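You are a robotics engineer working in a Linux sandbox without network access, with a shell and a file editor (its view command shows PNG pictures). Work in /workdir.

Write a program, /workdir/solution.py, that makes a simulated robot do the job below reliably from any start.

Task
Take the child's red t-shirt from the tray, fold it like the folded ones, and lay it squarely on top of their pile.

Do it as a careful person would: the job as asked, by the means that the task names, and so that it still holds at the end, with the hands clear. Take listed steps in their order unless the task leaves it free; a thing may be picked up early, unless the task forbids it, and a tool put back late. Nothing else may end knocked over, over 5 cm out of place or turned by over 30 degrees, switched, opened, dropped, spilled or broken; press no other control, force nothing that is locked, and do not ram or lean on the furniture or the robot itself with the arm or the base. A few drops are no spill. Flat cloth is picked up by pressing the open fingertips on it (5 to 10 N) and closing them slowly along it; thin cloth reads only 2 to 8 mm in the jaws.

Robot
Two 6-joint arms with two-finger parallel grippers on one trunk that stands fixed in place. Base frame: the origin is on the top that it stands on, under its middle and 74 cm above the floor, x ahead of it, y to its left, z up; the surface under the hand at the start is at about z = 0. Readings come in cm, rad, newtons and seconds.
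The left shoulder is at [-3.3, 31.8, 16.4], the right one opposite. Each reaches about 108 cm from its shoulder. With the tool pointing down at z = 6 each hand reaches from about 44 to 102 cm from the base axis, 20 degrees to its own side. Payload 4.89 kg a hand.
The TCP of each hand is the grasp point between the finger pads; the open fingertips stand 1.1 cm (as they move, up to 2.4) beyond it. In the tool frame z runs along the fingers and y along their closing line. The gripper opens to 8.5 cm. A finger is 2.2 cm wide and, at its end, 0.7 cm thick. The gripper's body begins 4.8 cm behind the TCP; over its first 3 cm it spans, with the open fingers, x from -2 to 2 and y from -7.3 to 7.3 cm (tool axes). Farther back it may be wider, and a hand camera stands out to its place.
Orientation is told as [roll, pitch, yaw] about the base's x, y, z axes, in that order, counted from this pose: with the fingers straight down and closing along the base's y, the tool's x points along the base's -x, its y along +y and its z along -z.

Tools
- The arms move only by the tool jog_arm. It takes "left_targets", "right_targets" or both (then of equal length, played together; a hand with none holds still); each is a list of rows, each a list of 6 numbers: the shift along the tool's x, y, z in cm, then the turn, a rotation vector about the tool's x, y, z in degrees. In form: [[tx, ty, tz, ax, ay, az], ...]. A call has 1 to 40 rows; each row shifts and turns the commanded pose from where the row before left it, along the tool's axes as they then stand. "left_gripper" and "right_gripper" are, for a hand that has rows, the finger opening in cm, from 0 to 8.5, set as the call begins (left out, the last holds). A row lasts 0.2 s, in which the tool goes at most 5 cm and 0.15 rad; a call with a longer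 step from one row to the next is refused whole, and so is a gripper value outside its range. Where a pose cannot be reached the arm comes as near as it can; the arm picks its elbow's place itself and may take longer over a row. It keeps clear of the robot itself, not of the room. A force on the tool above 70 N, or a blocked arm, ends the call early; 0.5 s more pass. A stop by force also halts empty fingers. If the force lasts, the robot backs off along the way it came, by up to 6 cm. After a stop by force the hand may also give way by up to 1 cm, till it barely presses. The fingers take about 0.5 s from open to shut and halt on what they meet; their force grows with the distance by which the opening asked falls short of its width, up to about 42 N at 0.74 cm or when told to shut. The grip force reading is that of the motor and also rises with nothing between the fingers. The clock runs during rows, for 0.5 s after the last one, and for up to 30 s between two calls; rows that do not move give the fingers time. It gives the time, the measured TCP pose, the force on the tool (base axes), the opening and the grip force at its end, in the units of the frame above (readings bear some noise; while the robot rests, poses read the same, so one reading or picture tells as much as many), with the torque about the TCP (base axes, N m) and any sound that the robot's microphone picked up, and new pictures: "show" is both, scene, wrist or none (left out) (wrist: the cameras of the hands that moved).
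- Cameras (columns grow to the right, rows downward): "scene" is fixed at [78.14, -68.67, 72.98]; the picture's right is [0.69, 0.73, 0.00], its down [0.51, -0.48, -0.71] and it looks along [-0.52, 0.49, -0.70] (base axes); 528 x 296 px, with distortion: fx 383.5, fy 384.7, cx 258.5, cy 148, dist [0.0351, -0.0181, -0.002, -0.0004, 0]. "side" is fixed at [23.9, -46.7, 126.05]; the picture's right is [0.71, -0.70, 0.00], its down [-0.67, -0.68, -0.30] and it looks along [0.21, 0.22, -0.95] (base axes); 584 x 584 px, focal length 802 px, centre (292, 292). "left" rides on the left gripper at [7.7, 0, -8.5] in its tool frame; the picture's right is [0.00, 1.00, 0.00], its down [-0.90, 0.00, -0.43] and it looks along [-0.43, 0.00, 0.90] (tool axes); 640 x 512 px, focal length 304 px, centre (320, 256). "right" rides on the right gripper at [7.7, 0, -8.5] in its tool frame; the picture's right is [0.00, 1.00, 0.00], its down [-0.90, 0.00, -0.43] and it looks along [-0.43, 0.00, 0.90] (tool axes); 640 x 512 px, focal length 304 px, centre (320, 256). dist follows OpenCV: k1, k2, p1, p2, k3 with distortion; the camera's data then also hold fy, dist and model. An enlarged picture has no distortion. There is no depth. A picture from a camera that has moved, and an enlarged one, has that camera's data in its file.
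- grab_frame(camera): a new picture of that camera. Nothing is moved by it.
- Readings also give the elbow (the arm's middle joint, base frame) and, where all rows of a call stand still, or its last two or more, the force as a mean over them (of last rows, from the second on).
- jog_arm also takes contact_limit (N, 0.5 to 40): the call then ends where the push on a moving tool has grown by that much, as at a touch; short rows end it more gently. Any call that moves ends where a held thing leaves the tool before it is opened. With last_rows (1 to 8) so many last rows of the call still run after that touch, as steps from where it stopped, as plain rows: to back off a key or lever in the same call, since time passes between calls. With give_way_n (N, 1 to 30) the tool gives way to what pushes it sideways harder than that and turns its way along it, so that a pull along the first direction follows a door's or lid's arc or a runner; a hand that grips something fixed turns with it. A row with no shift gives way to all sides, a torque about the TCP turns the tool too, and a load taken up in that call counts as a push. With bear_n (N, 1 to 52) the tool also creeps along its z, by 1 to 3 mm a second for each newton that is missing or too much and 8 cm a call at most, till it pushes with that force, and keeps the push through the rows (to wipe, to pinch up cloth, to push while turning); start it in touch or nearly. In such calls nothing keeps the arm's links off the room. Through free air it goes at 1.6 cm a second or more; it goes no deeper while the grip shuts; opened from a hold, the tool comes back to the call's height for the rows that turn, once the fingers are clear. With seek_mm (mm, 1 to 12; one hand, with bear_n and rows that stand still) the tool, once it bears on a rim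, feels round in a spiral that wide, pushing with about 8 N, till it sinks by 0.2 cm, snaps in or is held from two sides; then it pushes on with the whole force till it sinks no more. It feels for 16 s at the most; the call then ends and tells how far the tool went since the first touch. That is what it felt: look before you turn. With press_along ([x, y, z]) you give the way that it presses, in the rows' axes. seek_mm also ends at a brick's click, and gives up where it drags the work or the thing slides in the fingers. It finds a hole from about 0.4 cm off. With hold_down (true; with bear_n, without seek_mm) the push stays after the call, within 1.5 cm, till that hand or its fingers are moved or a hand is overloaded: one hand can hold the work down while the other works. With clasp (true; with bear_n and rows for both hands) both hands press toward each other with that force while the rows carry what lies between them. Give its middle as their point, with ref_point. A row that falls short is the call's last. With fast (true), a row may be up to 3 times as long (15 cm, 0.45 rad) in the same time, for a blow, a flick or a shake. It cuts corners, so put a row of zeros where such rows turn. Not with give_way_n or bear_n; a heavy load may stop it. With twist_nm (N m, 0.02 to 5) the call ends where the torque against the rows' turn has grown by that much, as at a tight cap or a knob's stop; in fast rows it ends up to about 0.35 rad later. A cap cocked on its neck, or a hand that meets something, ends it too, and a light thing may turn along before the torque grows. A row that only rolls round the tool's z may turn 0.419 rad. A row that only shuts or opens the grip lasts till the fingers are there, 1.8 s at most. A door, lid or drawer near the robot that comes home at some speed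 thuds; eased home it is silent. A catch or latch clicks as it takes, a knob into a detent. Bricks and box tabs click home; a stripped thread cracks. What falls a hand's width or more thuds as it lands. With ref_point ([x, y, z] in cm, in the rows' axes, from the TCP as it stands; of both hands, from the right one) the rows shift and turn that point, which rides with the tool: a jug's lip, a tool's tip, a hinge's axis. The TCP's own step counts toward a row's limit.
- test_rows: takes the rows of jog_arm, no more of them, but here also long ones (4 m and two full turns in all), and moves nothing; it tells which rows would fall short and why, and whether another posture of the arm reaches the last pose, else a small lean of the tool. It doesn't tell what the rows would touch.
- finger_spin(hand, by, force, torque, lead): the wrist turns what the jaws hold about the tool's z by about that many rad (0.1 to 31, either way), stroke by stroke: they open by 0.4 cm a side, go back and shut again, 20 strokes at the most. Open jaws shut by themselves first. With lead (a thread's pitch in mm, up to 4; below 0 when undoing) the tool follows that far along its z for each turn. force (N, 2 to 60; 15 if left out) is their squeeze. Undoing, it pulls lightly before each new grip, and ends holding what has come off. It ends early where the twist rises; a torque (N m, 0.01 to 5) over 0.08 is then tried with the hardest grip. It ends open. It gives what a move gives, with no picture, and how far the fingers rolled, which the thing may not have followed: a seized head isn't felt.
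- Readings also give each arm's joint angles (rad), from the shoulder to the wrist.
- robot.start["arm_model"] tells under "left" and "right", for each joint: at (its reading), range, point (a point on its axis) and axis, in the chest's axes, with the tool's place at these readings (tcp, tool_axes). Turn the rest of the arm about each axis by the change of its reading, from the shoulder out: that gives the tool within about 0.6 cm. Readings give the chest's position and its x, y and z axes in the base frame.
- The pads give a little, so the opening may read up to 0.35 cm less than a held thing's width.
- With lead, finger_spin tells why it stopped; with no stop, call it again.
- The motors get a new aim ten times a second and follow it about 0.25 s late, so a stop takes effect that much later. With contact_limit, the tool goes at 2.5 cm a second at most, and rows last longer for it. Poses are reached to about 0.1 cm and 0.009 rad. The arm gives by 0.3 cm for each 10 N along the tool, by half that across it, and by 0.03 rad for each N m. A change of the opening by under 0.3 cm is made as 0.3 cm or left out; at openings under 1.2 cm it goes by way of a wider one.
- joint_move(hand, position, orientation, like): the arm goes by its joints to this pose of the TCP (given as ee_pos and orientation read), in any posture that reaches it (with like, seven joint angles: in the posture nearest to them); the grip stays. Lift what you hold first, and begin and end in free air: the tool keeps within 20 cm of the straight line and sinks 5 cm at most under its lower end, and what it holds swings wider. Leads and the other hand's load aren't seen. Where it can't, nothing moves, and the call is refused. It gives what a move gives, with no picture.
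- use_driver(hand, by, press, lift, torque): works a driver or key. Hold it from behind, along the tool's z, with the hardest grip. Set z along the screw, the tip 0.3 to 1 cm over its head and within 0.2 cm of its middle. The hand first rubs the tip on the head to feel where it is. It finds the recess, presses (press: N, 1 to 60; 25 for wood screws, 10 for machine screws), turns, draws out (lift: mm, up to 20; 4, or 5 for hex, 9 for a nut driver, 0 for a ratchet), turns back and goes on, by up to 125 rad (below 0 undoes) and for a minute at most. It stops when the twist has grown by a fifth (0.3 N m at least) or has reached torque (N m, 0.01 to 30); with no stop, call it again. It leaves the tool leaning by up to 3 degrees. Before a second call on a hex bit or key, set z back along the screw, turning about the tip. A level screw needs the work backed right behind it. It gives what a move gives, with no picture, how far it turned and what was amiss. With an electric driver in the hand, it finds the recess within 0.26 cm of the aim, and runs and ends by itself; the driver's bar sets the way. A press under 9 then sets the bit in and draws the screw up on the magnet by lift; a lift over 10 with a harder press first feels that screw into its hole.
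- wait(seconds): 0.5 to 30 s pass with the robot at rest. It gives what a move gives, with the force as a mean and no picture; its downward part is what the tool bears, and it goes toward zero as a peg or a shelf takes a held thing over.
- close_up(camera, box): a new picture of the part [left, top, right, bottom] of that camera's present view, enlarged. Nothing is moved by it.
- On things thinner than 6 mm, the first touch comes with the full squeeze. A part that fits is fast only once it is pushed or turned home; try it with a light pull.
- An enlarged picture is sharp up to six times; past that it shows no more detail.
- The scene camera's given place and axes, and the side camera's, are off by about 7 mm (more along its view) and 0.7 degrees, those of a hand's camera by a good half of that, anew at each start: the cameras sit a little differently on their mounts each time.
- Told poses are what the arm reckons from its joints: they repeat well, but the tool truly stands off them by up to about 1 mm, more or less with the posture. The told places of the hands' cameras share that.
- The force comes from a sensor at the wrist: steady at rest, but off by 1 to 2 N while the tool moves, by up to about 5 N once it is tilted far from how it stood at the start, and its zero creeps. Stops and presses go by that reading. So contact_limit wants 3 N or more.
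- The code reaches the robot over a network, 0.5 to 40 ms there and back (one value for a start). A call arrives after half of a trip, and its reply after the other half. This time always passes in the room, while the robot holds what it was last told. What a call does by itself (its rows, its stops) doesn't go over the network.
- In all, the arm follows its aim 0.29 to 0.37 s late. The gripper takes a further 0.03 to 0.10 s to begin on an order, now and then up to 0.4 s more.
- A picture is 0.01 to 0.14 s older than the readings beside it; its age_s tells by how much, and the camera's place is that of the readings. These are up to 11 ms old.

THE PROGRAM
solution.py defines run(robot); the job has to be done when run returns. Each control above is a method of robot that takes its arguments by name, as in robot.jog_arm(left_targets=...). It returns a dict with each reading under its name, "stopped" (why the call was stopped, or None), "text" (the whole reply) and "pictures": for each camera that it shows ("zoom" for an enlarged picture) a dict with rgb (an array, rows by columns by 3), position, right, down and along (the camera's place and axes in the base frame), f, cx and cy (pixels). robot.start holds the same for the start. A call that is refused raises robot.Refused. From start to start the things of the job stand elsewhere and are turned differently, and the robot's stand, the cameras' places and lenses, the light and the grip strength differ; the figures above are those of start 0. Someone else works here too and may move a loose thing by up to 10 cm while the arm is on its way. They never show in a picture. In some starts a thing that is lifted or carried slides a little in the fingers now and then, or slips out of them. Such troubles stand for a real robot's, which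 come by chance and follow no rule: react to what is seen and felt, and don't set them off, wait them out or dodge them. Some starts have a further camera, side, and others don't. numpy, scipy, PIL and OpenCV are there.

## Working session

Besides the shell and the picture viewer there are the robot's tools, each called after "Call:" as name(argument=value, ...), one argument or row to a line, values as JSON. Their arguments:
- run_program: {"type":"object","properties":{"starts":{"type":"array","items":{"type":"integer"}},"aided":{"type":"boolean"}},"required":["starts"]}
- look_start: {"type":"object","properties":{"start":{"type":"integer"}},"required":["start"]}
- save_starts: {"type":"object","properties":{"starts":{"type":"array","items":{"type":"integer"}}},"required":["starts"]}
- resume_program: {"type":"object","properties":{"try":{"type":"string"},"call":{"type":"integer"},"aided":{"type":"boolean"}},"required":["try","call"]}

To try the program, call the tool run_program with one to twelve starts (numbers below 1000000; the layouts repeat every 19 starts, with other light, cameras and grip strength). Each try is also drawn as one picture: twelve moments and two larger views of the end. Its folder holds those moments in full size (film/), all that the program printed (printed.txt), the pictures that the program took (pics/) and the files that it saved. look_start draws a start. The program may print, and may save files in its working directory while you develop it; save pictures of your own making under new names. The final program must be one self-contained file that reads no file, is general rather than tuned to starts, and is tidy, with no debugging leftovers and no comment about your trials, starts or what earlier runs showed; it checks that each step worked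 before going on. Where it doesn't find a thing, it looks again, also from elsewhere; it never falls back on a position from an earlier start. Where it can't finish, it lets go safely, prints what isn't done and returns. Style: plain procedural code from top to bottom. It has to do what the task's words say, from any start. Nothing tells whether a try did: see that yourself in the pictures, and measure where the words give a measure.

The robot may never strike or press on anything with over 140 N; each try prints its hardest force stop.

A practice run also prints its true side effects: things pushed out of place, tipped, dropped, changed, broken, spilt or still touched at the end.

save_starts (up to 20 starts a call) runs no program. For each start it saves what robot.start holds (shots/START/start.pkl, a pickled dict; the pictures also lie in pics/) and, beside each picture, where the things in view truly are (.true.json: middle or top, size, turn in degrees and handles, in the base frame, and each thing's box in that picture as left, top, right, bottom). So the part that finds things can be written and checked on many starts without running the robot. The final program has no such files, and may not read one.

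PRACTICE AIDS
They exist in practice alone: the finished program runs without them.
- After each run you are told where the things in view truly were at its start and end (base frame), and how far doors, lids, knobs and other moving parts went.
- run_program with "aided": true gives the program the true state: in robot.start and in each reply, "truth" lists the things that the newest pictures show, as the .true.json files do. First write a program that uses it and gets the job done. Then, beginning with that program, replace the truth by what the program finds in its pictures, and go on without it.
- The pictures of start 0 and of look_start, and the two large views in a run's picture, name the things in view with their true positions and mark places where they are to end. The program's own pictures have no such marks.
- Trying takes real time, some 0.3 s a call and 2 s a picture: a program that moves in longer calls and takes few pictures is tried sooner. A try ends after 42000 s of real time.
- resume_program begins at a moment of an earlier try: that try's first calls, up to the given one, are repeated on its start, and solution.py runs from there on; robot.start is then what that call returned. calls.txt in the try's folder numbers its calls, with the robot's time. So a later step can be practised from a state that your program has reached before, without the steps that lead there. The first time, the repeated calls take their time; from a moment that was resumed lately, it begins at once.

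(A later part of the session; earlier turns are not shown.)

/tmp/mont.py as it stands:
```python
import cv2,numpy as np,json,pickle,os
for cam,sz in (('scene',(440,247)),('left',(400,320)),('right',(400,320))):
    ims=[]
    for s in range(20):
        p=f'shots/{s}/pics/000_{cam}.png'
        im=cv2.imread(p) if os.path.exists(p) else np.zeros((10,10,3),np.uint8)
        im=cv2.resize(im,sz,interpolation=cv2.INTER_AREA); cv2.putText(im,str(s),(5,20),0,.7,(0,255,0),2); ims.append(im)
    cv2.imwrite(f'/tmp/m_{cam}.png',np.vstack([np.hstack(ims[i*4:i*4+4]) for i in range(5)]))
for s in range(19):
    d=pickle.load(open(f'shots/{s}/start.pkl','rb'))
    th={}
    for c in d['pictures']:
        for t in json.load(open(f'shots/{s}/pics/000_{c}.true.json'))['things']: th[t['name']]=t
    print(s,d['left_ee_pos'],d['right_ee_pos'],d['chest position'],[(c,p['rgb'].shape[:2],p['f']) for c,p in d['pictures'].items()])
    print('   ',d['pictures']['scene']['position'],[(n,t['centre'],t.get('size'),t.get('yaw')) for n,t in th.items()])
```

```bash
cd /workdir; cat solution.py; cat dev/lib1.py; cat dev/lib0.py
```

```text
import sys; sys.path.insert(0,'/workdir/dev')
from lib1 import *
def run(robot):
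    init(robot); V=(startno()//19)%6; quiet(); say()
    Bt=np.array([54.5,-38.9])+Rot.from_euler('z',-16,degrees=True).apply([44.2-49.9,-29.8+38.3,0])[:2]
    spread2(B=Bt); park(); P=see((38,0)); hempass(P); park(); P=see(); say()
    F,P=sides(P,8.5 if V==3 else 9.0,9.0 if V==3 else 9.4); print(shirt())
    q=F.uv(P); vh=q[(abs(q[:,0])<2)&(q[:,1]>20),1].mean(); v0=q[(abs(q[:,0])<2)&(q[:,1]<20),1].mean()
    c,e=np.array([51.5,35,5]),np.array([np.cos(.052),np.sin(.052),0])
    if V in (1,2):
        R=across(F.d(0,1),60),across(F.d(0,1),-60); s=np.sign(F.eu[1]); Rs=[lean(R[0],-s*F.d(1,0),22),lean(R[1],s*F.d(1,0),22)]
        a=3.; vf=23.3; pk=[F.xy(s*7,a),F.xy(-s*7,a)]; go(left=(pk[0]+[0,8,22],Rs[0]),right=(pk[1]+[0,-8,22],Rs[1]))
        over(H,pk,[F.xy(s*7,2*vf-a),F.xy(-s*7,2*vf-a)],Rs,hend=2.0,tilt=20,n=9); go(left=(pose('left')[0]+[5,5,12],None),right=(pose('right')[0]+[5,-5,12],None)); park()
    else:
        R=across(F.d(0,1),-60); a,vf=(v0+2.5,23.) if V in (0,5) else (vh-2.3,22.8)
        go(left=(F.xy(0,a,22),R)); over(['left'],[F.xy(0,a)],[F.xy(0,2*vf-a)],[R],hend=2.4,opening=6.5,rise=.42,n=9)
    P=see(z=1); G=rect(P,(1,0) if V in (0,1,2,5) else (-1,0)); widths(G,P,(-19,-15,-11,-7,-3)); print(shirt())
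    Rc=lean(down(-90),np.array((0,1,0)),70); go(right=((44,-20,26),Rc))
    if V<3:
        o=(c-e*19)[:2]+[4,0]*np.array([0,0]); slide(G,o+[0,-3],e[:2]); P=see((32,25),z=1); G=rect(P,(1,0)); widths(G,P,(-19,-15,-11,-7,-3))
        go(right=((44,0,22),Rc))
        haul(G,c,e,*[(6,2,9),(8,3,11),(5,1.5,7.5)][V])
    else:
        hang(G,c,e,8.3,3.2,*[(0,6),(20,9),(20,6)][V-3])
from lib0 import *
from scipy.spatial import cKDTree
H=['left','right']
def ground(pic,uv,z):
    uv=np.asarray(uv,float); ray=np.array(pic['along'])+np.outer((uv[:,0]-pic['cx'])/pic['f'],pic['right'])+np.outer((uv[:,1]-pic['cy'])/pic['f'],pic['down'])
    c=np.array(pic['position']); return (c+ray*((z-c[2])/ray[:,2])[:,None])[:,:2]
def biggest(m):
    m=cv2.morphologyEx(m.astype('u1'),cv2.MORPH_OPEN,np.ones((3,3))); cs,_=cv2.findContours(m,cv2.RETR_EXTERNAL,cv2.CHAIN_APPROX_NONE)
    return max(cs,key=cv2.contourArea)[:,0]
def red(pic):
    r,g,b=cv2.GaussianBlur(pic['rgb'].astype('f4'),(0,0),.8).transpose(2,0,1); return (r>1.45*g)&(g<1.3*b+4)&(r>60)
def yellow(pic):
    r,g,b=cv2.GaussianBlur(pic['rgb'].astype('f4'),(0,0),.8).transpose(2,0,1); return (g>2.1*b)&(r<1.5*g)&(r>60)
def view(xy,height=56,h='left',yaw=0):
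    R=down(yaw,14); c=np.r_[xy[0],xy[1],height]
    go(**{h:(c-R@np.array([7.7,0,-8.5]),R)},grip=8.5); return grab(h)
def see(xy=(42,0),z=.5,**k):
    p=view(xy,**k); return ground(p,biggest(red(p)),z)
class Fr:
    def __init__(s,o,ev): s.o=np.array(o,float); s.ev=np.array(ev,float)/np.linalg.norm(ev); s.eu=np.array([s.ev[1],-s.ev[0]])
    def uv(s,P): return np.stack([(P-s.o)@s.eu,(P-s.o)@s.ev],-1)
    def xy(s,u,v,z=0): return np.r_[s.o+u*s.eu+v*s.ev,z]
    def d(s,u,v): return np.r_[u*s.eu+v*s.ev,0]
def flatframe(P,ev):
    F=Fr(P.mean(0),ev)
    for _ in range(3):
        q=F.uv(P); v0,v1=q[:,1].min(),q[:,1].max(); m=(q[:,1]>v0+21)&(q[:,1]<v1-4); mid=q[m,0].mean()
        a=np.mean([np.polyfit(q[k,1],q[k,0],1) for k in (m&(q[:,0]>mid),m&(q[:,0]<mid))],0)
        F=Fr(F.xy(np.polyval(a,v0),v0)[:2],F.d(a[0],1)[:2])
    return F
def track(F,ref,P):
    T=cKDTree(P)
    for it in range(40):
        W=F.o+ref[:,:1]*F.eu+ref[:,1:]*F.ev; d,i=T.query(W); k=d<=np.percentile(d,85)
        a,b=W[k],P[i[k]]; A,B=a-a.mean(0),b-b.mean(0); t=np.arctan2((A[:,0]*B[:,1]-A[:,1]*B[:,0]).sum(),(A*B).sum())
        M=np.array([[np.cos(t),-np.sin(t)],[np.sin(t),np.cos(t)]]); F=Fr(M@(F.o-a.mean(0))+b.mean(0),M@F.ev)
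    return F
def widths(F,P,vs=(3,8,14,20,26,32,38)):
    q=F.uv(P); o=[]
    for v in vs:
        k=abs(q[:,1]-v)<.6
        if k.any(): o.append('%d:%.1f/%.1f'%(v,q[k,0].min(),q[k,0].max()))
    print('   ',*o,'v %.1f %.1f'%(q[:,1].min(),q[:,1].max()),'o',F.o.round(1),round(np.degrees(np.arctan2(*F.ev[::-1])),1),flush=True)
def tipat(p,R,h): return (np.array(p)+h*UP-2.4*R[:,2],R)
def pinch3(opening=4.,force=6,**at):
    hs=list(at)
    go(**{h:[tipat(p,R,9),tipat(p,R,.4)] for h,(p,R) in at.items()},grip=opening,step=4)
    still(hs,2,bear_n=force); still(hs,1,0,bear_n=force)
    o=[S['r'][h+'_opening'] for h in hs]; print('pinch',S['r']['time_s'],o,[S['r'][h+'_finger_force'] for h in hs],[pose(h)[0][2] for h in hs]); return min(o)>.05
def over(hs,picks,places,Rs,tilt=35,rise=.4,hend=1.2,opening=4,n=7,back=3,adapt=False):
    if not pinch3(opening,**{h:(p,R) for h,p,R in zip(hs,picks,Rs)}): release(hs,opening,8); return False
    W={}
    for h,p,q,R in zip(hs,picks,places,Rs):
        d=(q-p)*[1,1,0]; L=np.linalg.norm(d); W[h]=[]
        if adapt: d=d/L*(L+2*(1.8-6.5*min(S['r'][h+'_opening'],.5)))
        for k in range(1,n+1):
            t=(1-np.cos(np.pi*k/n))/2; Q=lean(R,-d,tilt*k/n)
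            W[h].append(tipat(p*[1,1,0]+d*t,Q,.3+(hend-.3)*t+rise*L*np.sin(np.pi*k/n)))
    go(**W,step=3); print('  end',[S['r'][h+'_force'] for h in hs]); release(hs,2.5,3,back+2); return True
def spread2(B=(48.3,-31.3),yb=60,wmax=21,A=(58.5,-47.8),ya=-75):
    t=thing('tray'); a=t['yaw']-81; w=21; x0,x1=23,53
    def T(x,y,z=.5): return np.r_[t['centre'][:2],0]+Rot.from_euler('z',a,degrees=True).apply([x-54.5,y+38.9,z])
    go(left=((45,-10,25),down(a+30)),right=((55,-50,25),down(a)))
    pinch3(right=(T(*A),down(a+ya,15)),left=(T(*B),down(a+yb,12)))
    go(left=[((42,-15,32),down(60)),((x0+6,w-1,44),down(60)),((x0,w,42),None)],right=[((48,-42,32),down(-60)),((x0+6,1-w,44),down(-60)),((x0,-w,42),None)],step=4.5)
    if wmax>w: go(left=((x0,wmax,42),None),right=((x0,-wmax,42),None),step=1); say(*H)
    go(left=[((x0,w,34),None),((x1,w,4),None),((x1,20.5,3.2),None)],right=[((x0,-w,34),None),((x1,-w,4),None),((x1,-20.5,3.2),None)],step=3.5)
    release(H)
def park(): go(right=((36,-46,34),down(0)))
def hempass(P):
    F=Fr(P.mean(0),(-1,0)); q=F.uv(P); pk=[]
    for s in (1,-1):
        c=q[np.argmax(s*q[:,0]*.6+q[:,1])]; pk.append(F.xy(c[0]-s*1.2,c[1]-1.8))
    if pk[0][1]<pk[1][1]: pk=pk[::-1]
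    d=pk[0]-pk[1]; w=np.linalg.norm(d)/2+.3; R=across(d); print('hem w',w)
    go(left=(pk[0]+25*UP,R),right=(pk[1]+25*UP,R))
    pinch3(left=(pk[0],R),right=(pk[1],R))
    go(**{h:[((x,k*w-2.5,z),down()) for x,z in ((36,25),(58,46),(58,40),(24,4),(22,3))] for h,k in (('left',1),('right',-1))},step=4)
    print([S['r'][h+'_force'] for h in H]); release(H)
def variant():
    import fcntl
    with open('/workdir/dev/counter','a+') as f:
        fcntl.flock(f,fcntl.LOCK_EX); f.seek(0); n=len(f.read()); f.write('x')
    return n
def point(q,s,what):
    if what=='hem':
        c=q[np.argmax(s*q[:,0]+q[:,1])]; k=(abs(q[:,1]-c[1]+2.5)<.5)&(s*q[:,0]>0); return np.array([q[k,0].mean()-s*.9,c[1]-2.5])
    k=q[q[:,1]<21]; c=k[np.argmax(s*k[:,0])]; n=k[np.linalg.norm(k-c,axis=1)<4.5].mean(0); return c+(n-c)/np.linalg.norm(n-c)*1.8
def sides(P,ufs=10.4,ufh=9.8):
    F=flatframe(P,(-1,0)); widths(F,P); flat=F.uv(P)
    for s,what in [(1,'sl'),(1,'hem'),(-1,'sl'),(-1,'hem')]:
        q=F.uv(P); a=point(q,s,what); m=point(flat,s,what); uf=ufs+(.7 if s<0 else 0)
        if what=='hem':
            uf=ufh; c=flat[np.argmax(s*flat[:,0]+flat[:,1])]; m=np.array([m[0],m[1]-1.5])
        print(s,what,a.round(1),m.round(1)); R=across(F.d(1,0))
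        go(left=(F.xy(*a,16),R))
        over(['left'],[F.xy(*a)],[F.xy(s*2*uf-m[0],m[1])],[R],hend=1.2 if what=='hem' else 1.8,adapt=what!='hem')
        P=see(); F=track(F,q[s*q[:,0]<3],P); widths(F,P)
    return F,P

def quiet():
    import sys; sys.stdout=open('log.txt','w',buffering=1)
def carry(F,P,c,e,op=6,inset=2,tl=45,two=False,drag=3,beyond=3.0):
    q=F.uv(P); vb=q[(abs(q[:,0])<3)&(q[:,1]>12),1].mean(); um=q[(q[:,1]>vb-8)&(q[:,1]<vb-2),0]; um=(um.min()+um.max())/2
    t=-F.d(0,1); end=c+e*(11.3-beyond); n=np.cross(UP,e); s=np.sign(F.eu[1]); W={}; at={}
    for h,k in ((('left',1),('right',-1)) if two else (('left',0),)):
        R=across(t,60*k if two else -60); Q=across(e,60*k if two else -60)
        if two: R=lean(R,-k*s*F.d(1,0),22); Q=lean(Q,-k*n,22)
        p=F.xy(um+k*s*5.5,vb-inset,.8); at[h]=(p,R); x=end+k*5.5*n
        W[h]=[tipat(p+t*3,R,9),tipat(p+t*10,R,19),tipat(p+t*16,R,25),tipat(p+t*16,R,31),tipat(x-e*(22+drag),Q,26),tipat(x-e*(20+drag),Q,21.5),tipat(x-e*drag,lean(Q,-e,tl),3.5),tipat(x,lean(Q,-e,tl),2)]
    go(**{h:(p+[0,0,22]+(np.array([0,8 if h=='left' else -8,0]) if two else 0),R) for h,(p,R) in at.items()}); pinch3(op,**at)
    go(**{h:w[:5] for h,w in W.items()},step=3); grab('side')
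    go(**{h:w[5:] for h,w in W.items()},step=3); print('  end',S['r']['left_force'])
    release(list(W),3,2,5)
    if two: go(left=(pose('left')[0]+[0,0,15],None),right=(pose('right')[0]+[0,-10,15],None)); park()
    pic=view(c[:2],45); G=Fr((c-e*11.45)[:2],e[:2]); widths(G,ground(pic,biggest(red(pic)),6),(3,7,11,15,19)); print(shirt()); say()

def rect(P,ev):
    """frame at the middle of the far (ev) edge of a bundle"""
    c,wh,a=cv2.minAreaRect(P.astype('f4')); b=np.degrees(np.arctan2(ev[1],ev[0])); a=np.radians((a-b+45)%90-45+b); F=Fr(c,(np.cos(a),np.sin(a))); q=F.uv(P)
    vb=q[(abs(q[:,0])<3)&(q[:,1]>0),1].mean(); u=q[(q[:,1]>vb-8)&(q[:,1]<vb-2),0]
    return Fr(F.xy((u.min()+u.max())/2,vb)[:2],F.ev)
def slide(G,o,ev,force=4):
    T=Fr(o,ev); R=across(G.d(1,0)); p=G.xy(0,-10); q=T.xy(0,-10)
    turn=np.arctan2(np.cross(G.d(0,1),T.d(0,1))[2],G.ev@T.ev)
    go(left=[tipat(p,R,12),tipat(p,R,1.8)],grip=8.3); still(['left'],3,bear_n=force); z=pose('left')[0][2]
    go(left=(q+z*UP,Rot.from_rotvec(UP*turn).as_matrix()@R),step=2.5,bear_n=force); say('left')
    go(left=(pose('left')[0]+10*UP,None))
def result(c,e):
    pic=view(c[:2],45); G=Fr((c-e*11.45)[:2],e[:2]); widths(G,ground(pic,biggest(red(pic)),6),(3,7,11,15,19)); print(shirt()); say()
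def haul(G,c,e,op,inset,lift,tl=30,beyond=3):
    R=across(G.d(0,1),-60); Q=across(e,-60); p=G.xy(0,-inset,.8); end=c+e*(11.3-beyond)
    go(left=(p+20*UP,R)); pinch3(op,left=(p,R)); front=(c-e*12)*[1,1,0]
    go(left=[tipat(p*[1,1,0]+e,R,lift*.7),tipat(front,Q,lift)],step=2); grab('right')
    go(left=[tipat(c+e*2,lean(Q,-e,tl/2),min(lift-5,4.5)),tipat(end,lean(Q,-e,tl),2)],step=2); grab('right'); print('  end',S['r']['left_force'])
    release(['left'],3,2,5); result(c,e)
def hang(G,c,e,op,inset,tl,force=6,beyond=3.5,long=20):
    R=across(G.d(0,1),-60); Q=across(e,-60); p=G.xy(0,-inset,.8); end=c+e*(11.3-beyond); t=-G.d(0,1)
    go(left=(p+20*UP,R)); pinch3(op,force,left=(p,R))
    go(left=[tipat(p+t*5,R,8),tipat(p+t*12,R,16),tipat(p+t*15,R,long+2),tipat(p+t*15,R,29),tipat(end-e*long,Q,24)],step=2.5); grab('right')
    go(left=[tipat(end-e*(long-1.5),Q,long),tipat(end-e*3,lean(Q,-e,tl/2),4.5),tipat(end,lean(Q,-e,tl),2)],step=2.5); grab('right'); print('  end',S['r']['left_force'])
    release(['left'],3.5,3,4); result(c,e)
import numpy as np, cv2, time, pickle
from scipy.spatial.transform import Rotation as Rot
R0=np.diag([-1.,1,-1])
S={}
def init(robot):
    S['robot']=robot; S['r']=robot.start
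def note(r):
    if 'left_ee_pos' in r: S['r']=r
    return r
def pose(h):
    r=S['r']; return np.array(r[h+'_ee_pos'],float), Rot.from_euler('xyz',r[h+'_orientation']).as_matrix()@R0
def rpy(R): return Rot.from_matrix(R@R0.T).as_euler('xyz').tolist()
def down(yaw=0,pitch=0,roll=0):
    return Rot.from_euler('xyz',[roll,pitch,yaw],degrees=True).as_matrix()@R0
def camdown(yaw): return down(yaw,25.4)
def rows_of(h,poses):
    p,R=pose(h); out=[]
    for q,Q in poses:
        out.append(np.r_[R.T@(q-p),np.degrees(Rot.from_matrix(R.T@Q).as_rotvec())].tolist()); p,R=q,Q
    return out
def line(a,b,n):
    w=Rot.from_matrix(a[1].T@b[1]).as_rotvec()
    return [(a[0]+(b[0]-a[0])*k/n,a[1]@Rot.from_rotvec(w*k/n).as_matrix()) for k in range(1,n+1)]
def need(a,b,step):
    return max(1,int(np.ceil(max(np.linalg.norm(b[0]-a[0])/step,Rot.from_matrix(a[1].T@b[1]).magnitude()/.145))))
def go(step=4.5,grip=None,**kw):
    ways={h:kw.pop(h) for h in ('left','right') if h in kw}
    ways={h:(w if isinstance(w,list) else [w]) for h,w in ways.items()}
    cur={h:pose(h) for h in ways}; P={h:[] for h in ways}
    for i in range(len(next(iter(ways.values())))):
        nxt={h:(np.array(w[i][0],float),cur[h][1] if w[i][1] is None else w[i][1]) for h,w in ways.items()}
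        n=max(need(cur[h],nxt[h],step) for h in ways)
        for h in ways: P[h]+=line(cur[h],nxt[h],n)
        cur=nxt
    return play(P,grip,**kw)
def play(P,grip=None,**kw):
    rows={h:rows_of(h,p) for h,p in P.items()}
    n=len(next(iter(rows.values())))
    for i in range(0,n,40):
        a={h+'_targets':r[i:i+40] for h,r in rows.items()}
        if grip is not None: a.update({h+'_gripper':grip for h in rows})
        r=note(S['robot'].jog_arm(**a,**kw))
        if r['stopped']: print('stopped',r['stopped']); break
    for h in P:
        e=np.linalg.norm(pose(h)[0]-P[h][-1][0])
        if e>1 and not kw.get('contact_limit'): print('short',h,round(e,1),[l for l in r['text'].split('\n') if 'short' in l])
    return r
def jm(h,p,R,like=None):
    a=dict(like=list(like)) if like is not None else {}
    try: return note(S['robot'].joint_move(hand=h,position=list(map(float,p)),orientation=rpy(R),**a))
    except S['robot'].Refused as e: print('refused',h,p,e)
def grab(c):
    r=S['robot'].grab_frame(camera=c); S['truth']=r.get('truth'); return r['pictures'][c]
def arc(h,az,rad,z,rel=None,pitch=0,n=None):
    b=np.array([6,42 if h=='left' else -42,0.]); p,R=pose(h); d=p-b
    a0=np.degrees(np.arctan2(d[1],d[0])); r0=np.hypot(*d[:2])
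    e=Rot.from_matrix(R@R0.T).as_euler('xyz',degrees=True)
    rel0=(e[2]-a0+180)%360-180
    rel=rel0 if rel is None else rel
    n=n or max(2,int(abs(az-a0)/10))
    out=[]
    for k in range(1,n+1):
        t=k/n; a=a0+(az-a0)*t; r=r0+(rad-r0)*t
        out.append((b+[r*np.cos(np.radians(a)),r*np.sin(np.radians(a)),p[2]+(z-p[2])*t],down(a+rel0+(rel-rel0)*t,e[1]+(pitch-e[1])*t)))
    return out
def look(h,xy,height,yaw=0):
    R=camdown(yaw); c=np.r_[xy[0],xy[1],height]
    return c-R@np.array([7.7,0,-8.5]),R
def zoom(c,box):
    r=S['robot'].close_up(camera=c,box=box); return r['pictures']['zoom']
def shirt():
    t=S['r'].get('truth') or []
    for x in t:
        if 'red' in x['name']: return x
def still(hs,n=3,grip=None,**kw):
    a={h+'_targets':[[0]*6]*n for h in hs}
    if grip is not None: a.update({h+'_gripper':grip for h in hs})
    return note(S['robot'].jog_arm(**a,**kw))
def say(*hs):
    r=S['r']; print(r['time_s'],*[(h[0],r[h+'_ee_pos'],r[h+'_opening'],r[h+'_finger_force'],r[h+'_force']) for h in hs],round(time.time()-S.setdefault('t0',time.time())))
import os
def startno(): return int(os.getcwd().split('start')[-1].split('_')[0])
def thing(n,r=None):
    for x in (r or S['robot'].start)['truth']:
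        if n in x['name']: return x
def pinch(opening=4.,force=6,**at):
    hs=list(at)
    go(**{h:(np.array(p)+[0,0,14],R) for h,(p,R) in at.items()},grip=opening)
    go(**{h:(np.array(p)+[0,0,2.8],R) for h,(p,R) in at.items()},step=3); say(*hs)
    still(hs,4,bear_n=force); say(*hs)
    still(hs,1,0,bear_n=force); say(*hs)
def keys():
    t=shirt()
    if t: print('  keys',t['own_corners'],t['neck'],t['lies_open'])
UP=np.array([0,0,1.])
def frame():
    """neck origin, across (towards +y side), down-the-shirt axes from the truth"""
    t=shirt(); c=np.array(t['own_corners']); a,b=sorted(c[:2],key=lambda p:p[1])
    eu=(b-a)*[1,1,0]; eu/=np.linalg.norm(eu); ev=np.cross(UP,eu); m=(a+b)/2*[1,1,0]
    if ev@(m-t['neck'])<0: ev=-ev
    o=m-38.5*ev
    return (lambda u,v,z=0: o+u*eu+v*ev+z*UP),eu,ev
def across(d,near=0):
    """tool down, closing along d, yaw nearest to near"""
    y=np.degrees(np.arctan2(d[1],d[0]))-90
    return down((y-near+90)%180-90+near)
def lean(R,d,deg):
    """fingers point towards d by deg"""
    return Rot.from_rotvec(np.cross(d,UP)/np.linalg.norm(d)*np.radians(deg)).as_matrix()@R
def top(h='left',xy=(42,0),height=52):
    go(**{h:look(h,xy,height)},grip=8.5); keys(); grab(h); say()
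def pinch2(opening=4.,force=6,**at):
    hs=list(at)
    go(**{h:[(np.array(p)+[0,0,12],R),(np.array(p)+[0,0,2.8],R)] for h,(p,R) in at.items()},grip=opening,step=4)
    still(hs,2,bear_n=force)
    still(hs,1,0,bear_n=force); say(*hs)
def release(hs,opening=3,up=10,back=0):
    still(hs,1,opening)
    go(**{h:(pose(h)[0]+up*UP-back*pose(h)[1][:,2],None) for h in hs},step=3)
def spread(w,shake=False,x0=23,x1=53):
    t=thing('tray'); a=t['yaw']-81
    def T(x,y,z=.5): return np.r_[t['centre'][:2],0]+Rot.from_euler('z',a,degrees=True).apply([x-54.5,y+38.9,z])
    go(left=((45,-10,25),down(a+30)),right=((55,-50,25),down(a)))
    pinch2(right=(T(58.5,-47.8),down(a-75))); pinch2(left=(T(48.3,-31.3),down(a+60)))
    go(left=[((42,-15,32),down(60)),((x0+6,w-1,44),down(60)),((x0,w,42),None)],right=[((48,-42,32),down(-60)),((x0+6,1-w,44),down(-60)),((x0,-w,42),None)],step=4); say('left','right'); keys()
    if shake: note(S['robot'].jog_arm(**{h+'_targets':[[0,0,6,0,0,0],[0,0,-6,0,0,0]]*2+[[0]*6] for h in ('left','right')},fast=True)); keys()
    go(left=[((x0,w,34),None),((x1,w,4),None),((x1,min(w,20.5),3.2),None)],right=[((x0,-w,34),None),((x1,-w,4),None),((x1,-min(w,20.5),3.2),None)],step=3); say('left','right'); keys()
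    release(['left','right'])
def fold(hs,picks,places,Rs,tilt=35,rise=.45,zend=3.4,opening=4,n=7):
    pinch2(opening,**{h:(p,R) for h,p,R in zip(hs,picks,Rs)}); W={}
    for h,p,q,R in zip(hs,picks,places,Rs):
        d=(q-p)*[1,1,0]; L=np.linalg.norm(d); z0=pose(h)[0][2]; W[h]=[]
        for k in range(1,n+1):
            t=(1-np.cos(np.pi*k/n))/2; Q=lean(R,-d,tilt*k/n)
            tip=p*[1,1,0]+d*t+UP*(z0-2.4+(zend-z0)*t+rise*L*np.sin(np.pi*k/n))
            W[h].append((tip-2.4*Q[:,2],Q))
    go(**W,step=2.5); say(*hs); release(hs,2.5,5,4)
```

```bash
cd /workdir; cat dev/mont.py dev/ortho.py dev/plan_view.py; ls shots/0 shots/0/pics runs/005_start2/pics runs/013_start294/pics; cat shots/0/pics/000_scene.true.json | head -60
```

```text
#!/usr/bin/env python3
import sys,cv2,numpy as np,glob,os
# usage: mont.py cols width files...
cols=int(sys.argv[1]); w=int(sys.argv[2]); fs=sys.argv[3:]
ims=[]
for f in fs:
    im=cv2.imread(f); s=w/im.shape[1]; im=cv2.resize(im,None,fx=s,fy=s,interpolation=cv2.INTER_AREA if s<1 else cv2.INTER_CUBIC)[:, :w]
    t=f.replace('runs/','').replace('/pics','').replace('.png','').replace('_start','s').replace('/workdir/','')
    cv2.putText(im,t[-34:],(3,14),0,.45,(0,0,0),3);cv2.putText(im,t[-34:],(3,14),0,.45,(0,255,0),1); ims.append(im)
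rows=[]
for i in range(0,len(ims),cols):
    r=ims[i:i+cols]; h=max(x.shape[0] for x in r); o=np.zeros((h,w*cols,3),np.uint8)
    for j,x in enumerate(r): o[:x.shape[0],j*w:j*w+x.shape[1]]=x
    rows.append(o)
cv2.imwrite('/tmp/m.png',np.vstack(rows))
#!/usr/bin/env python3
# ortho.py cols px_per_cm half_cm files...: top-down crops centred on the red cloth
import sys,cv2,numpy as np,json
cols=int(sys.argv[1]); sc=float(sys.argv[2]); half=float(sys.argv[3]); ims=[]
def proj(p,P):
    d=P-np.array(p['position']); x=d@p['right'];y=d@p['down'];z=np.maximum(d@p['along'],1)
    return (x/z*p['f']+p['cx']).astype('f4'),(y/z*p.get('fy',p['f'])+p['cy']).astype('f4')
for f in sys.argv[4:]:
    N=int(2*half*sc)
    if f=='-': ims.append(np.zeros((N,N,3),'u1')); continue
    p=json.load(open(f[:-3]+'json')); im=cv2.imread(f); b,g,r=[im[...,i].astype(float) for i in range(3)]
    m=((r>1.45*g)&(g<1.25*b+4)&(r>95)).astype('u1'); m=cv2.morphologyEx(m,cv2.MORPH_OPEN,np.ones((5,5)))
    n,l,st,ce=cv2.connectedComponentsWithStats(m); 
    if n>1: k=1+st[1:,4].argmax(); u,v=st[k,0]+st[k,2]/2,st[k,1]+st[k,3]/2
    else: u,v=p['cx'],p['cy']
    ray=np.array(p['along'])+np.array(p['right'])*(u-p['cx'])/p['f']+np.array(p['down'])*(v-p['cy'])/p['f']; c=p['position']-ray*(p['position'][2]-1)/ray[2]
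    t=half-np.arange(N)/sc; P=np.stack(np.broadcast_arrays(c[0]+t[:,None],c[1]+t[None,:],.7),-1)
    o=cv2.remap(im,*proj(p,P),cv2.INTER_CUBIC)
    for k in range(0,N,int(10*sc)): cv2.line(o,(k,N-6),(k,N),(255,255,255),1); cv2.line(o,(0,k),(6,k),(255,255,255),1)
    s=f.replace('runs/','').replace('/pics','').replace('.png','').replace('_start','s').replace('/workdir/','')+' %d,%d'%(c[0],c[1])
    cv2.putText(o,s,(3,14),0,.42,(0,0,0),3);cv2.putText(o,s,(3,14),0,.42,(0,255,0),1); ims.append(o)
while len(ims)%cols: ims.append(0*ims[0])
cv2.imwrite('/tmp/m.png',np.vstack([np.hstack(ims[i:i+cols]) for i in range(0,len(ims),cols)]))
#!/usr/bin/env python3
# plan_view.py cols starts... : orthographic mosaic of all known pictures of a layout
import sys,cv2,numpy as np,json,glob
sys.path.insert(0,'/workdir/dev')
def proj(p,P):
    d=P-np.array(p['position']); x=d@p['right'];y=d@p['down'];z=d@p['along']
    ok=z>5; z=np.maximum(z,1)
    return (x/z*p['f']+p['cx']).astype('f4'),(y/z*p.get('fy',p['f'])+p['cy']).astype('f4'),ok
cols=int(sys.argv[1]); ims=[]; sc=2.2
for s in sys.argv[2:]:
    xs=100-np.arange(int(215*sc))/sc; ys=110-np.arange(int(190*sc))/sc
    P=np.stack(np.broadcast_arrays(xs[:,None],ys[None,:],0.),-1)
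    best=np.zeros(P.shape[:2])-1; out=np.zeros(P.shape,'u1')
    for f in glob.glob(f'shots/{s}/pics/*.png')+glob.glob(f'runs/005_start{s}/pics/*.png'):
        p=json.load(open(f[:-3]+'json')); im=cv2.imread(f); u,v,ok=proj(p,P)
        o=cv2.remap(im,u,v,cv2.INTER_LINEAR); ok&=(u>0)&(v>0)&(u<im.shape[1]-1)&(v<im.shape[0]-1)
        b,g,r=[cv2.blur(o[...,i].astype('f4'),(3,3)) for i in range(3)]
        sco=ok*(0.01+np.minimum((r-b),60)/60*1.+.3*(p['position'][2]/np.linalg.norm(P-p['position'],axis=-1)))-1*(~ok)
        m=sco>best; out[m]=o[m]; best[m]=sco[m]
    px=lambda x,y:(int((110-y)*sc),int((100-x)*sc))
    for y in (42,-42): cv2.circle(out,px(6,y),int(7.6*sc),(255,255,0),1); cv2.circle(out,px(6,y),int(25*sc),(255,255,0),1); cv2.circle(out,px(6,y),int(92*sc),(255,255,0),1)
    cv2.circle(out,px(0,0),int(5.4*sc),(255,255,0),1)
    cv2.putText(out,s,(3,18),0,.7,(0,255,0),2); ims.append(out)
while len(ims)%cols: ims.append(0*ims[0])
cv2.imwrite('/tmp/m.png',np.vstack([np.hstack(ims[i:i+cols]) for i in range(0,len(ims),cols)]))
runs/005_start2/pics:
000_left.json
000_left.png
000_right.json
000_right.png
000_scene.json
000_scene.png
000_side.json
000_side.png
003_left.json
003_left.png
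004_right.json
004_right.png
007_left.json
007_left.png
008_right.json
008_right.png

runs/013_start294/pics:
000_left.json
000_left.png
000_right.json
000_right.png
000_scene.json
000_scene.png
000_side.json
000_side.png
015_left.json
015_left.png
029_left.json
029_left.png
041_left.json
041_left.png
053_left.json
053_left.png
064_left.json
064_left.png
076_left.json
076_left.png
087_left.json
087_left.png
096_right.json
096_right.png
099_right.json
099_right.png
103_left.json
103_left.png

shots/0:
pics
start.pkl

shots/0/pics:
000_left.json
000_left.png
000_left.true.json
000_right.json
000_right.png
000_right.true.json
000_scene.json
000_scene.png
000_scene.true.json
000_side.json
000_side.png
000_side.true.json
{"time_s": 0.0, "things": [{"name": "small red t-shirt", "centre": [54.9, -38.4, 3.9], "corners": [[44.1, -41.9, 0.5], [57.4, -49.6, 0.6], [63.8, -37.1, 0.6], [50.8, -27.4, 1.5]], "top_z": 12.1, "own_corners": [[59.6, -38.5, 0.7], [55.6, -37.2, 0.5], [51.5, -30.5, 0.5], [55.4, -48.7, 0.5]], "lies_open": 0.2, "neck": [49.5, -38.9, 1.1], "box": [240, 220, 333, 299]}, {"name": "wash tray", "centre": [54.5, -38.9, 1.6], "size": [26.5, 26.5, 3.2], "yaw": 81.0, "tilt": 0, "foot_top_z": [0.0, 3.2], "box": [201, 190, 383, 299]}]}
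```

```bash
cd /workdir; python dev/mont.py 4 480 shots/{0,2,5,15,4,3,8,9}/pics/000_scene.png
```

```text
(no output)
```

View /tmp/m.png

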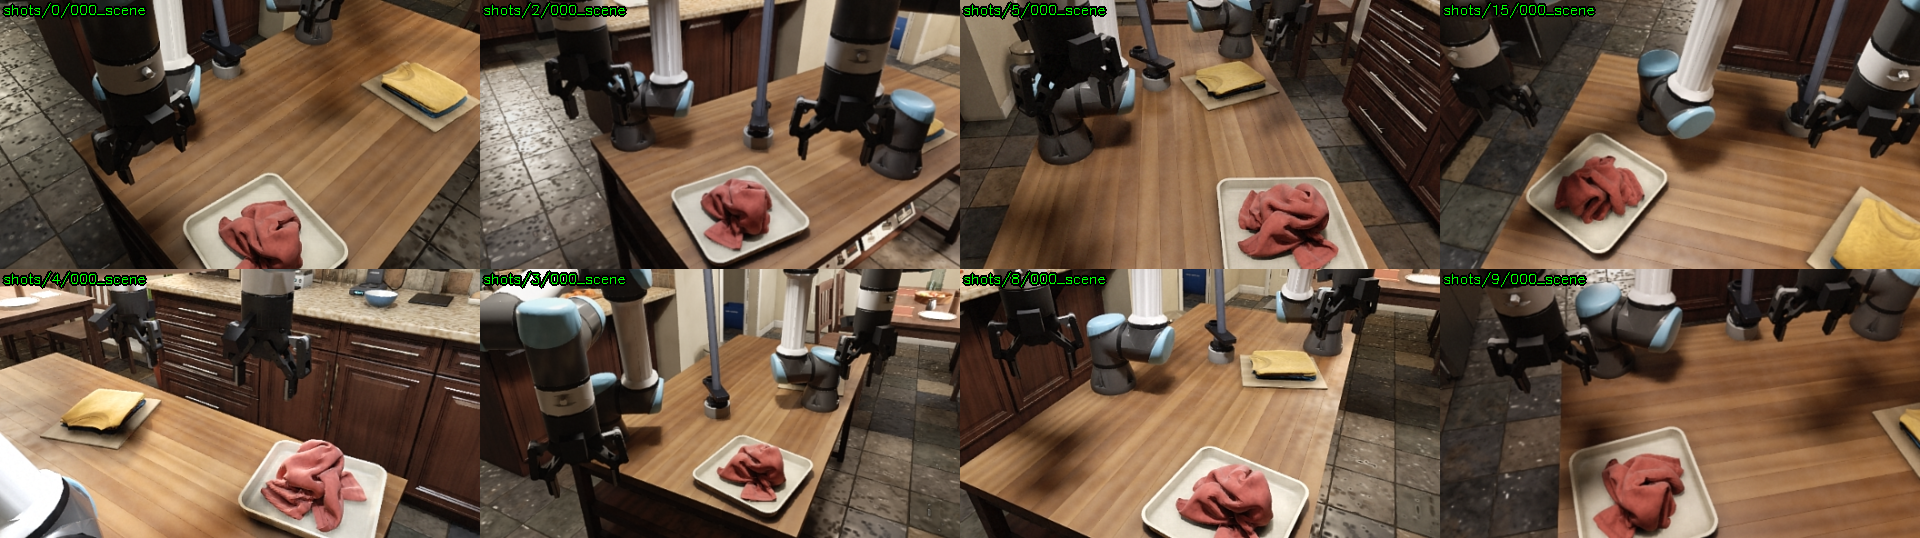

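```bash
cd /workdir; python dev/plan_view.py 4 2 3 6 7 11 13 14 16
```

```text
(no output)
```

View /tmp/m.png

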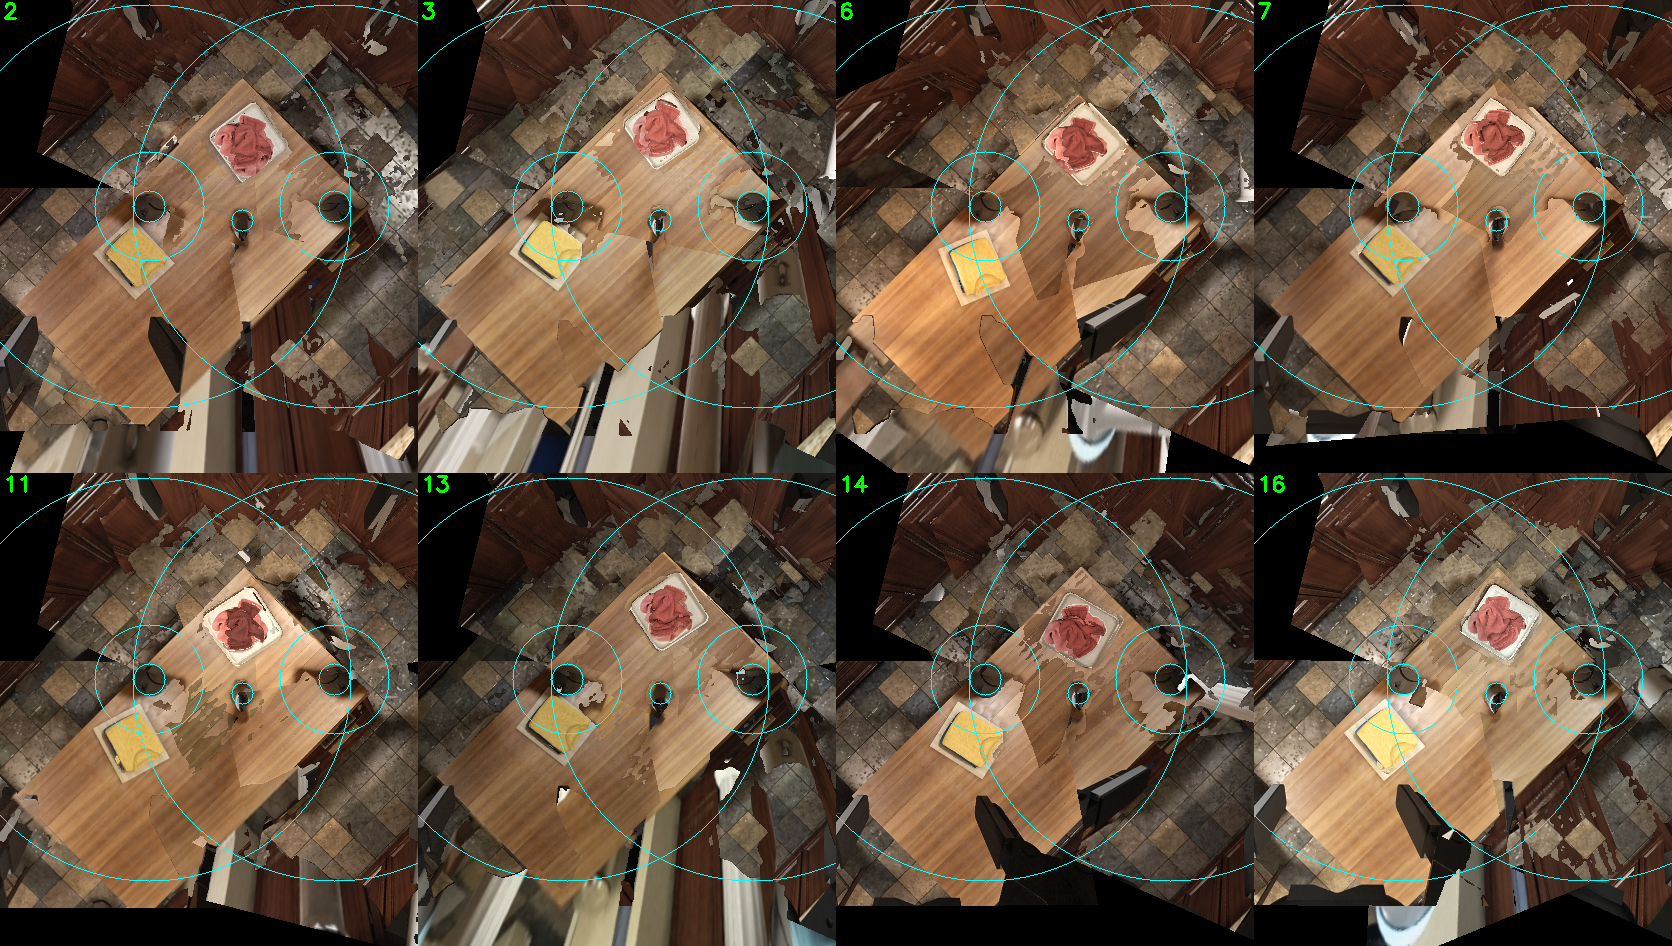

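```bash
cd /workdir; python dev/mont.py 3 600 runs/013_start294/pics/{015,029,076}_left.png runs/005_start2/pics/{003_left,007_left,008_right}.png; cat runs/013_start294/pics/029_left.json; python - <<'E'
import pickle
d=pickle.load(open('shots/2/start.pkl','rb'))
for k,v in d.items():
    if k not in('pictures','arm_model','text'): print(k,v)
print({k:(v if k!='rgb' else v.shape) for k,v in d['pictures']['left'].items()})
E
```

```text
{"position": [41.95, -0.02, 55.94], "right": [0.003, 1.0, 0.0021], "down": [0.9797, -0.0033, 0.2007], "along": [0.2007, 0.0014, -0.9797], "f": 303.8, "cx": 320.0, "cy": 256.0, "age_s": 0.046}stopped None
time_s 0.0
left_ee_pos [54.34, 13.86, 33.88]
left_orientation [0.0, -0.002, -0.002]
left_force [0.0, 0.0, 0.0]
left_wrist_torque [0.0, 0.0, 0.0]
left_opening 8.53
left_finger_force 0.1
left_joint angles [0.284, 0.119, 0.0, 1.466, 1.587, 1.571, 0.284]
left_elbow [10.7, 39.89, 58.59]
right_ee_pos [53.9, -25.73, 37.13]
right_orientation [0.0, 0.0, 0.0]
right_force [0.0, 0.0, 0.0]
right_wrist_torque [0.0, 0.0, 0.0]
right_opening 8.53
right_finger_force 0.0
right_joint angles [0.059, -0.009, 0.0, 1.517, 1.51, 1.571, 0.059]
right_elbow [5.59, -41.31, 58.89]
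chest position [0.01, -0.0, 16.39]
chest axes [[1.0, 0.0, 0.0], [0.0, 1.0, 0.0], [0.0, 0.0, 1.0]]
{'position': array([46.61, 13.87, 42.38]), 'right': array([2.5e-03, 1.0e+00, 2.0e-04]), 'down': array([ 0.9017, -0.0023,  0.4323]), 'along': array([ 4.323e-01, -9.000e-04, -9.017e-01]), 'f': 303.8, 'cx': 320.0, 'cy': 256.0, 'age_s': 0.025, 'rgb': (512, 640, 3)}
```

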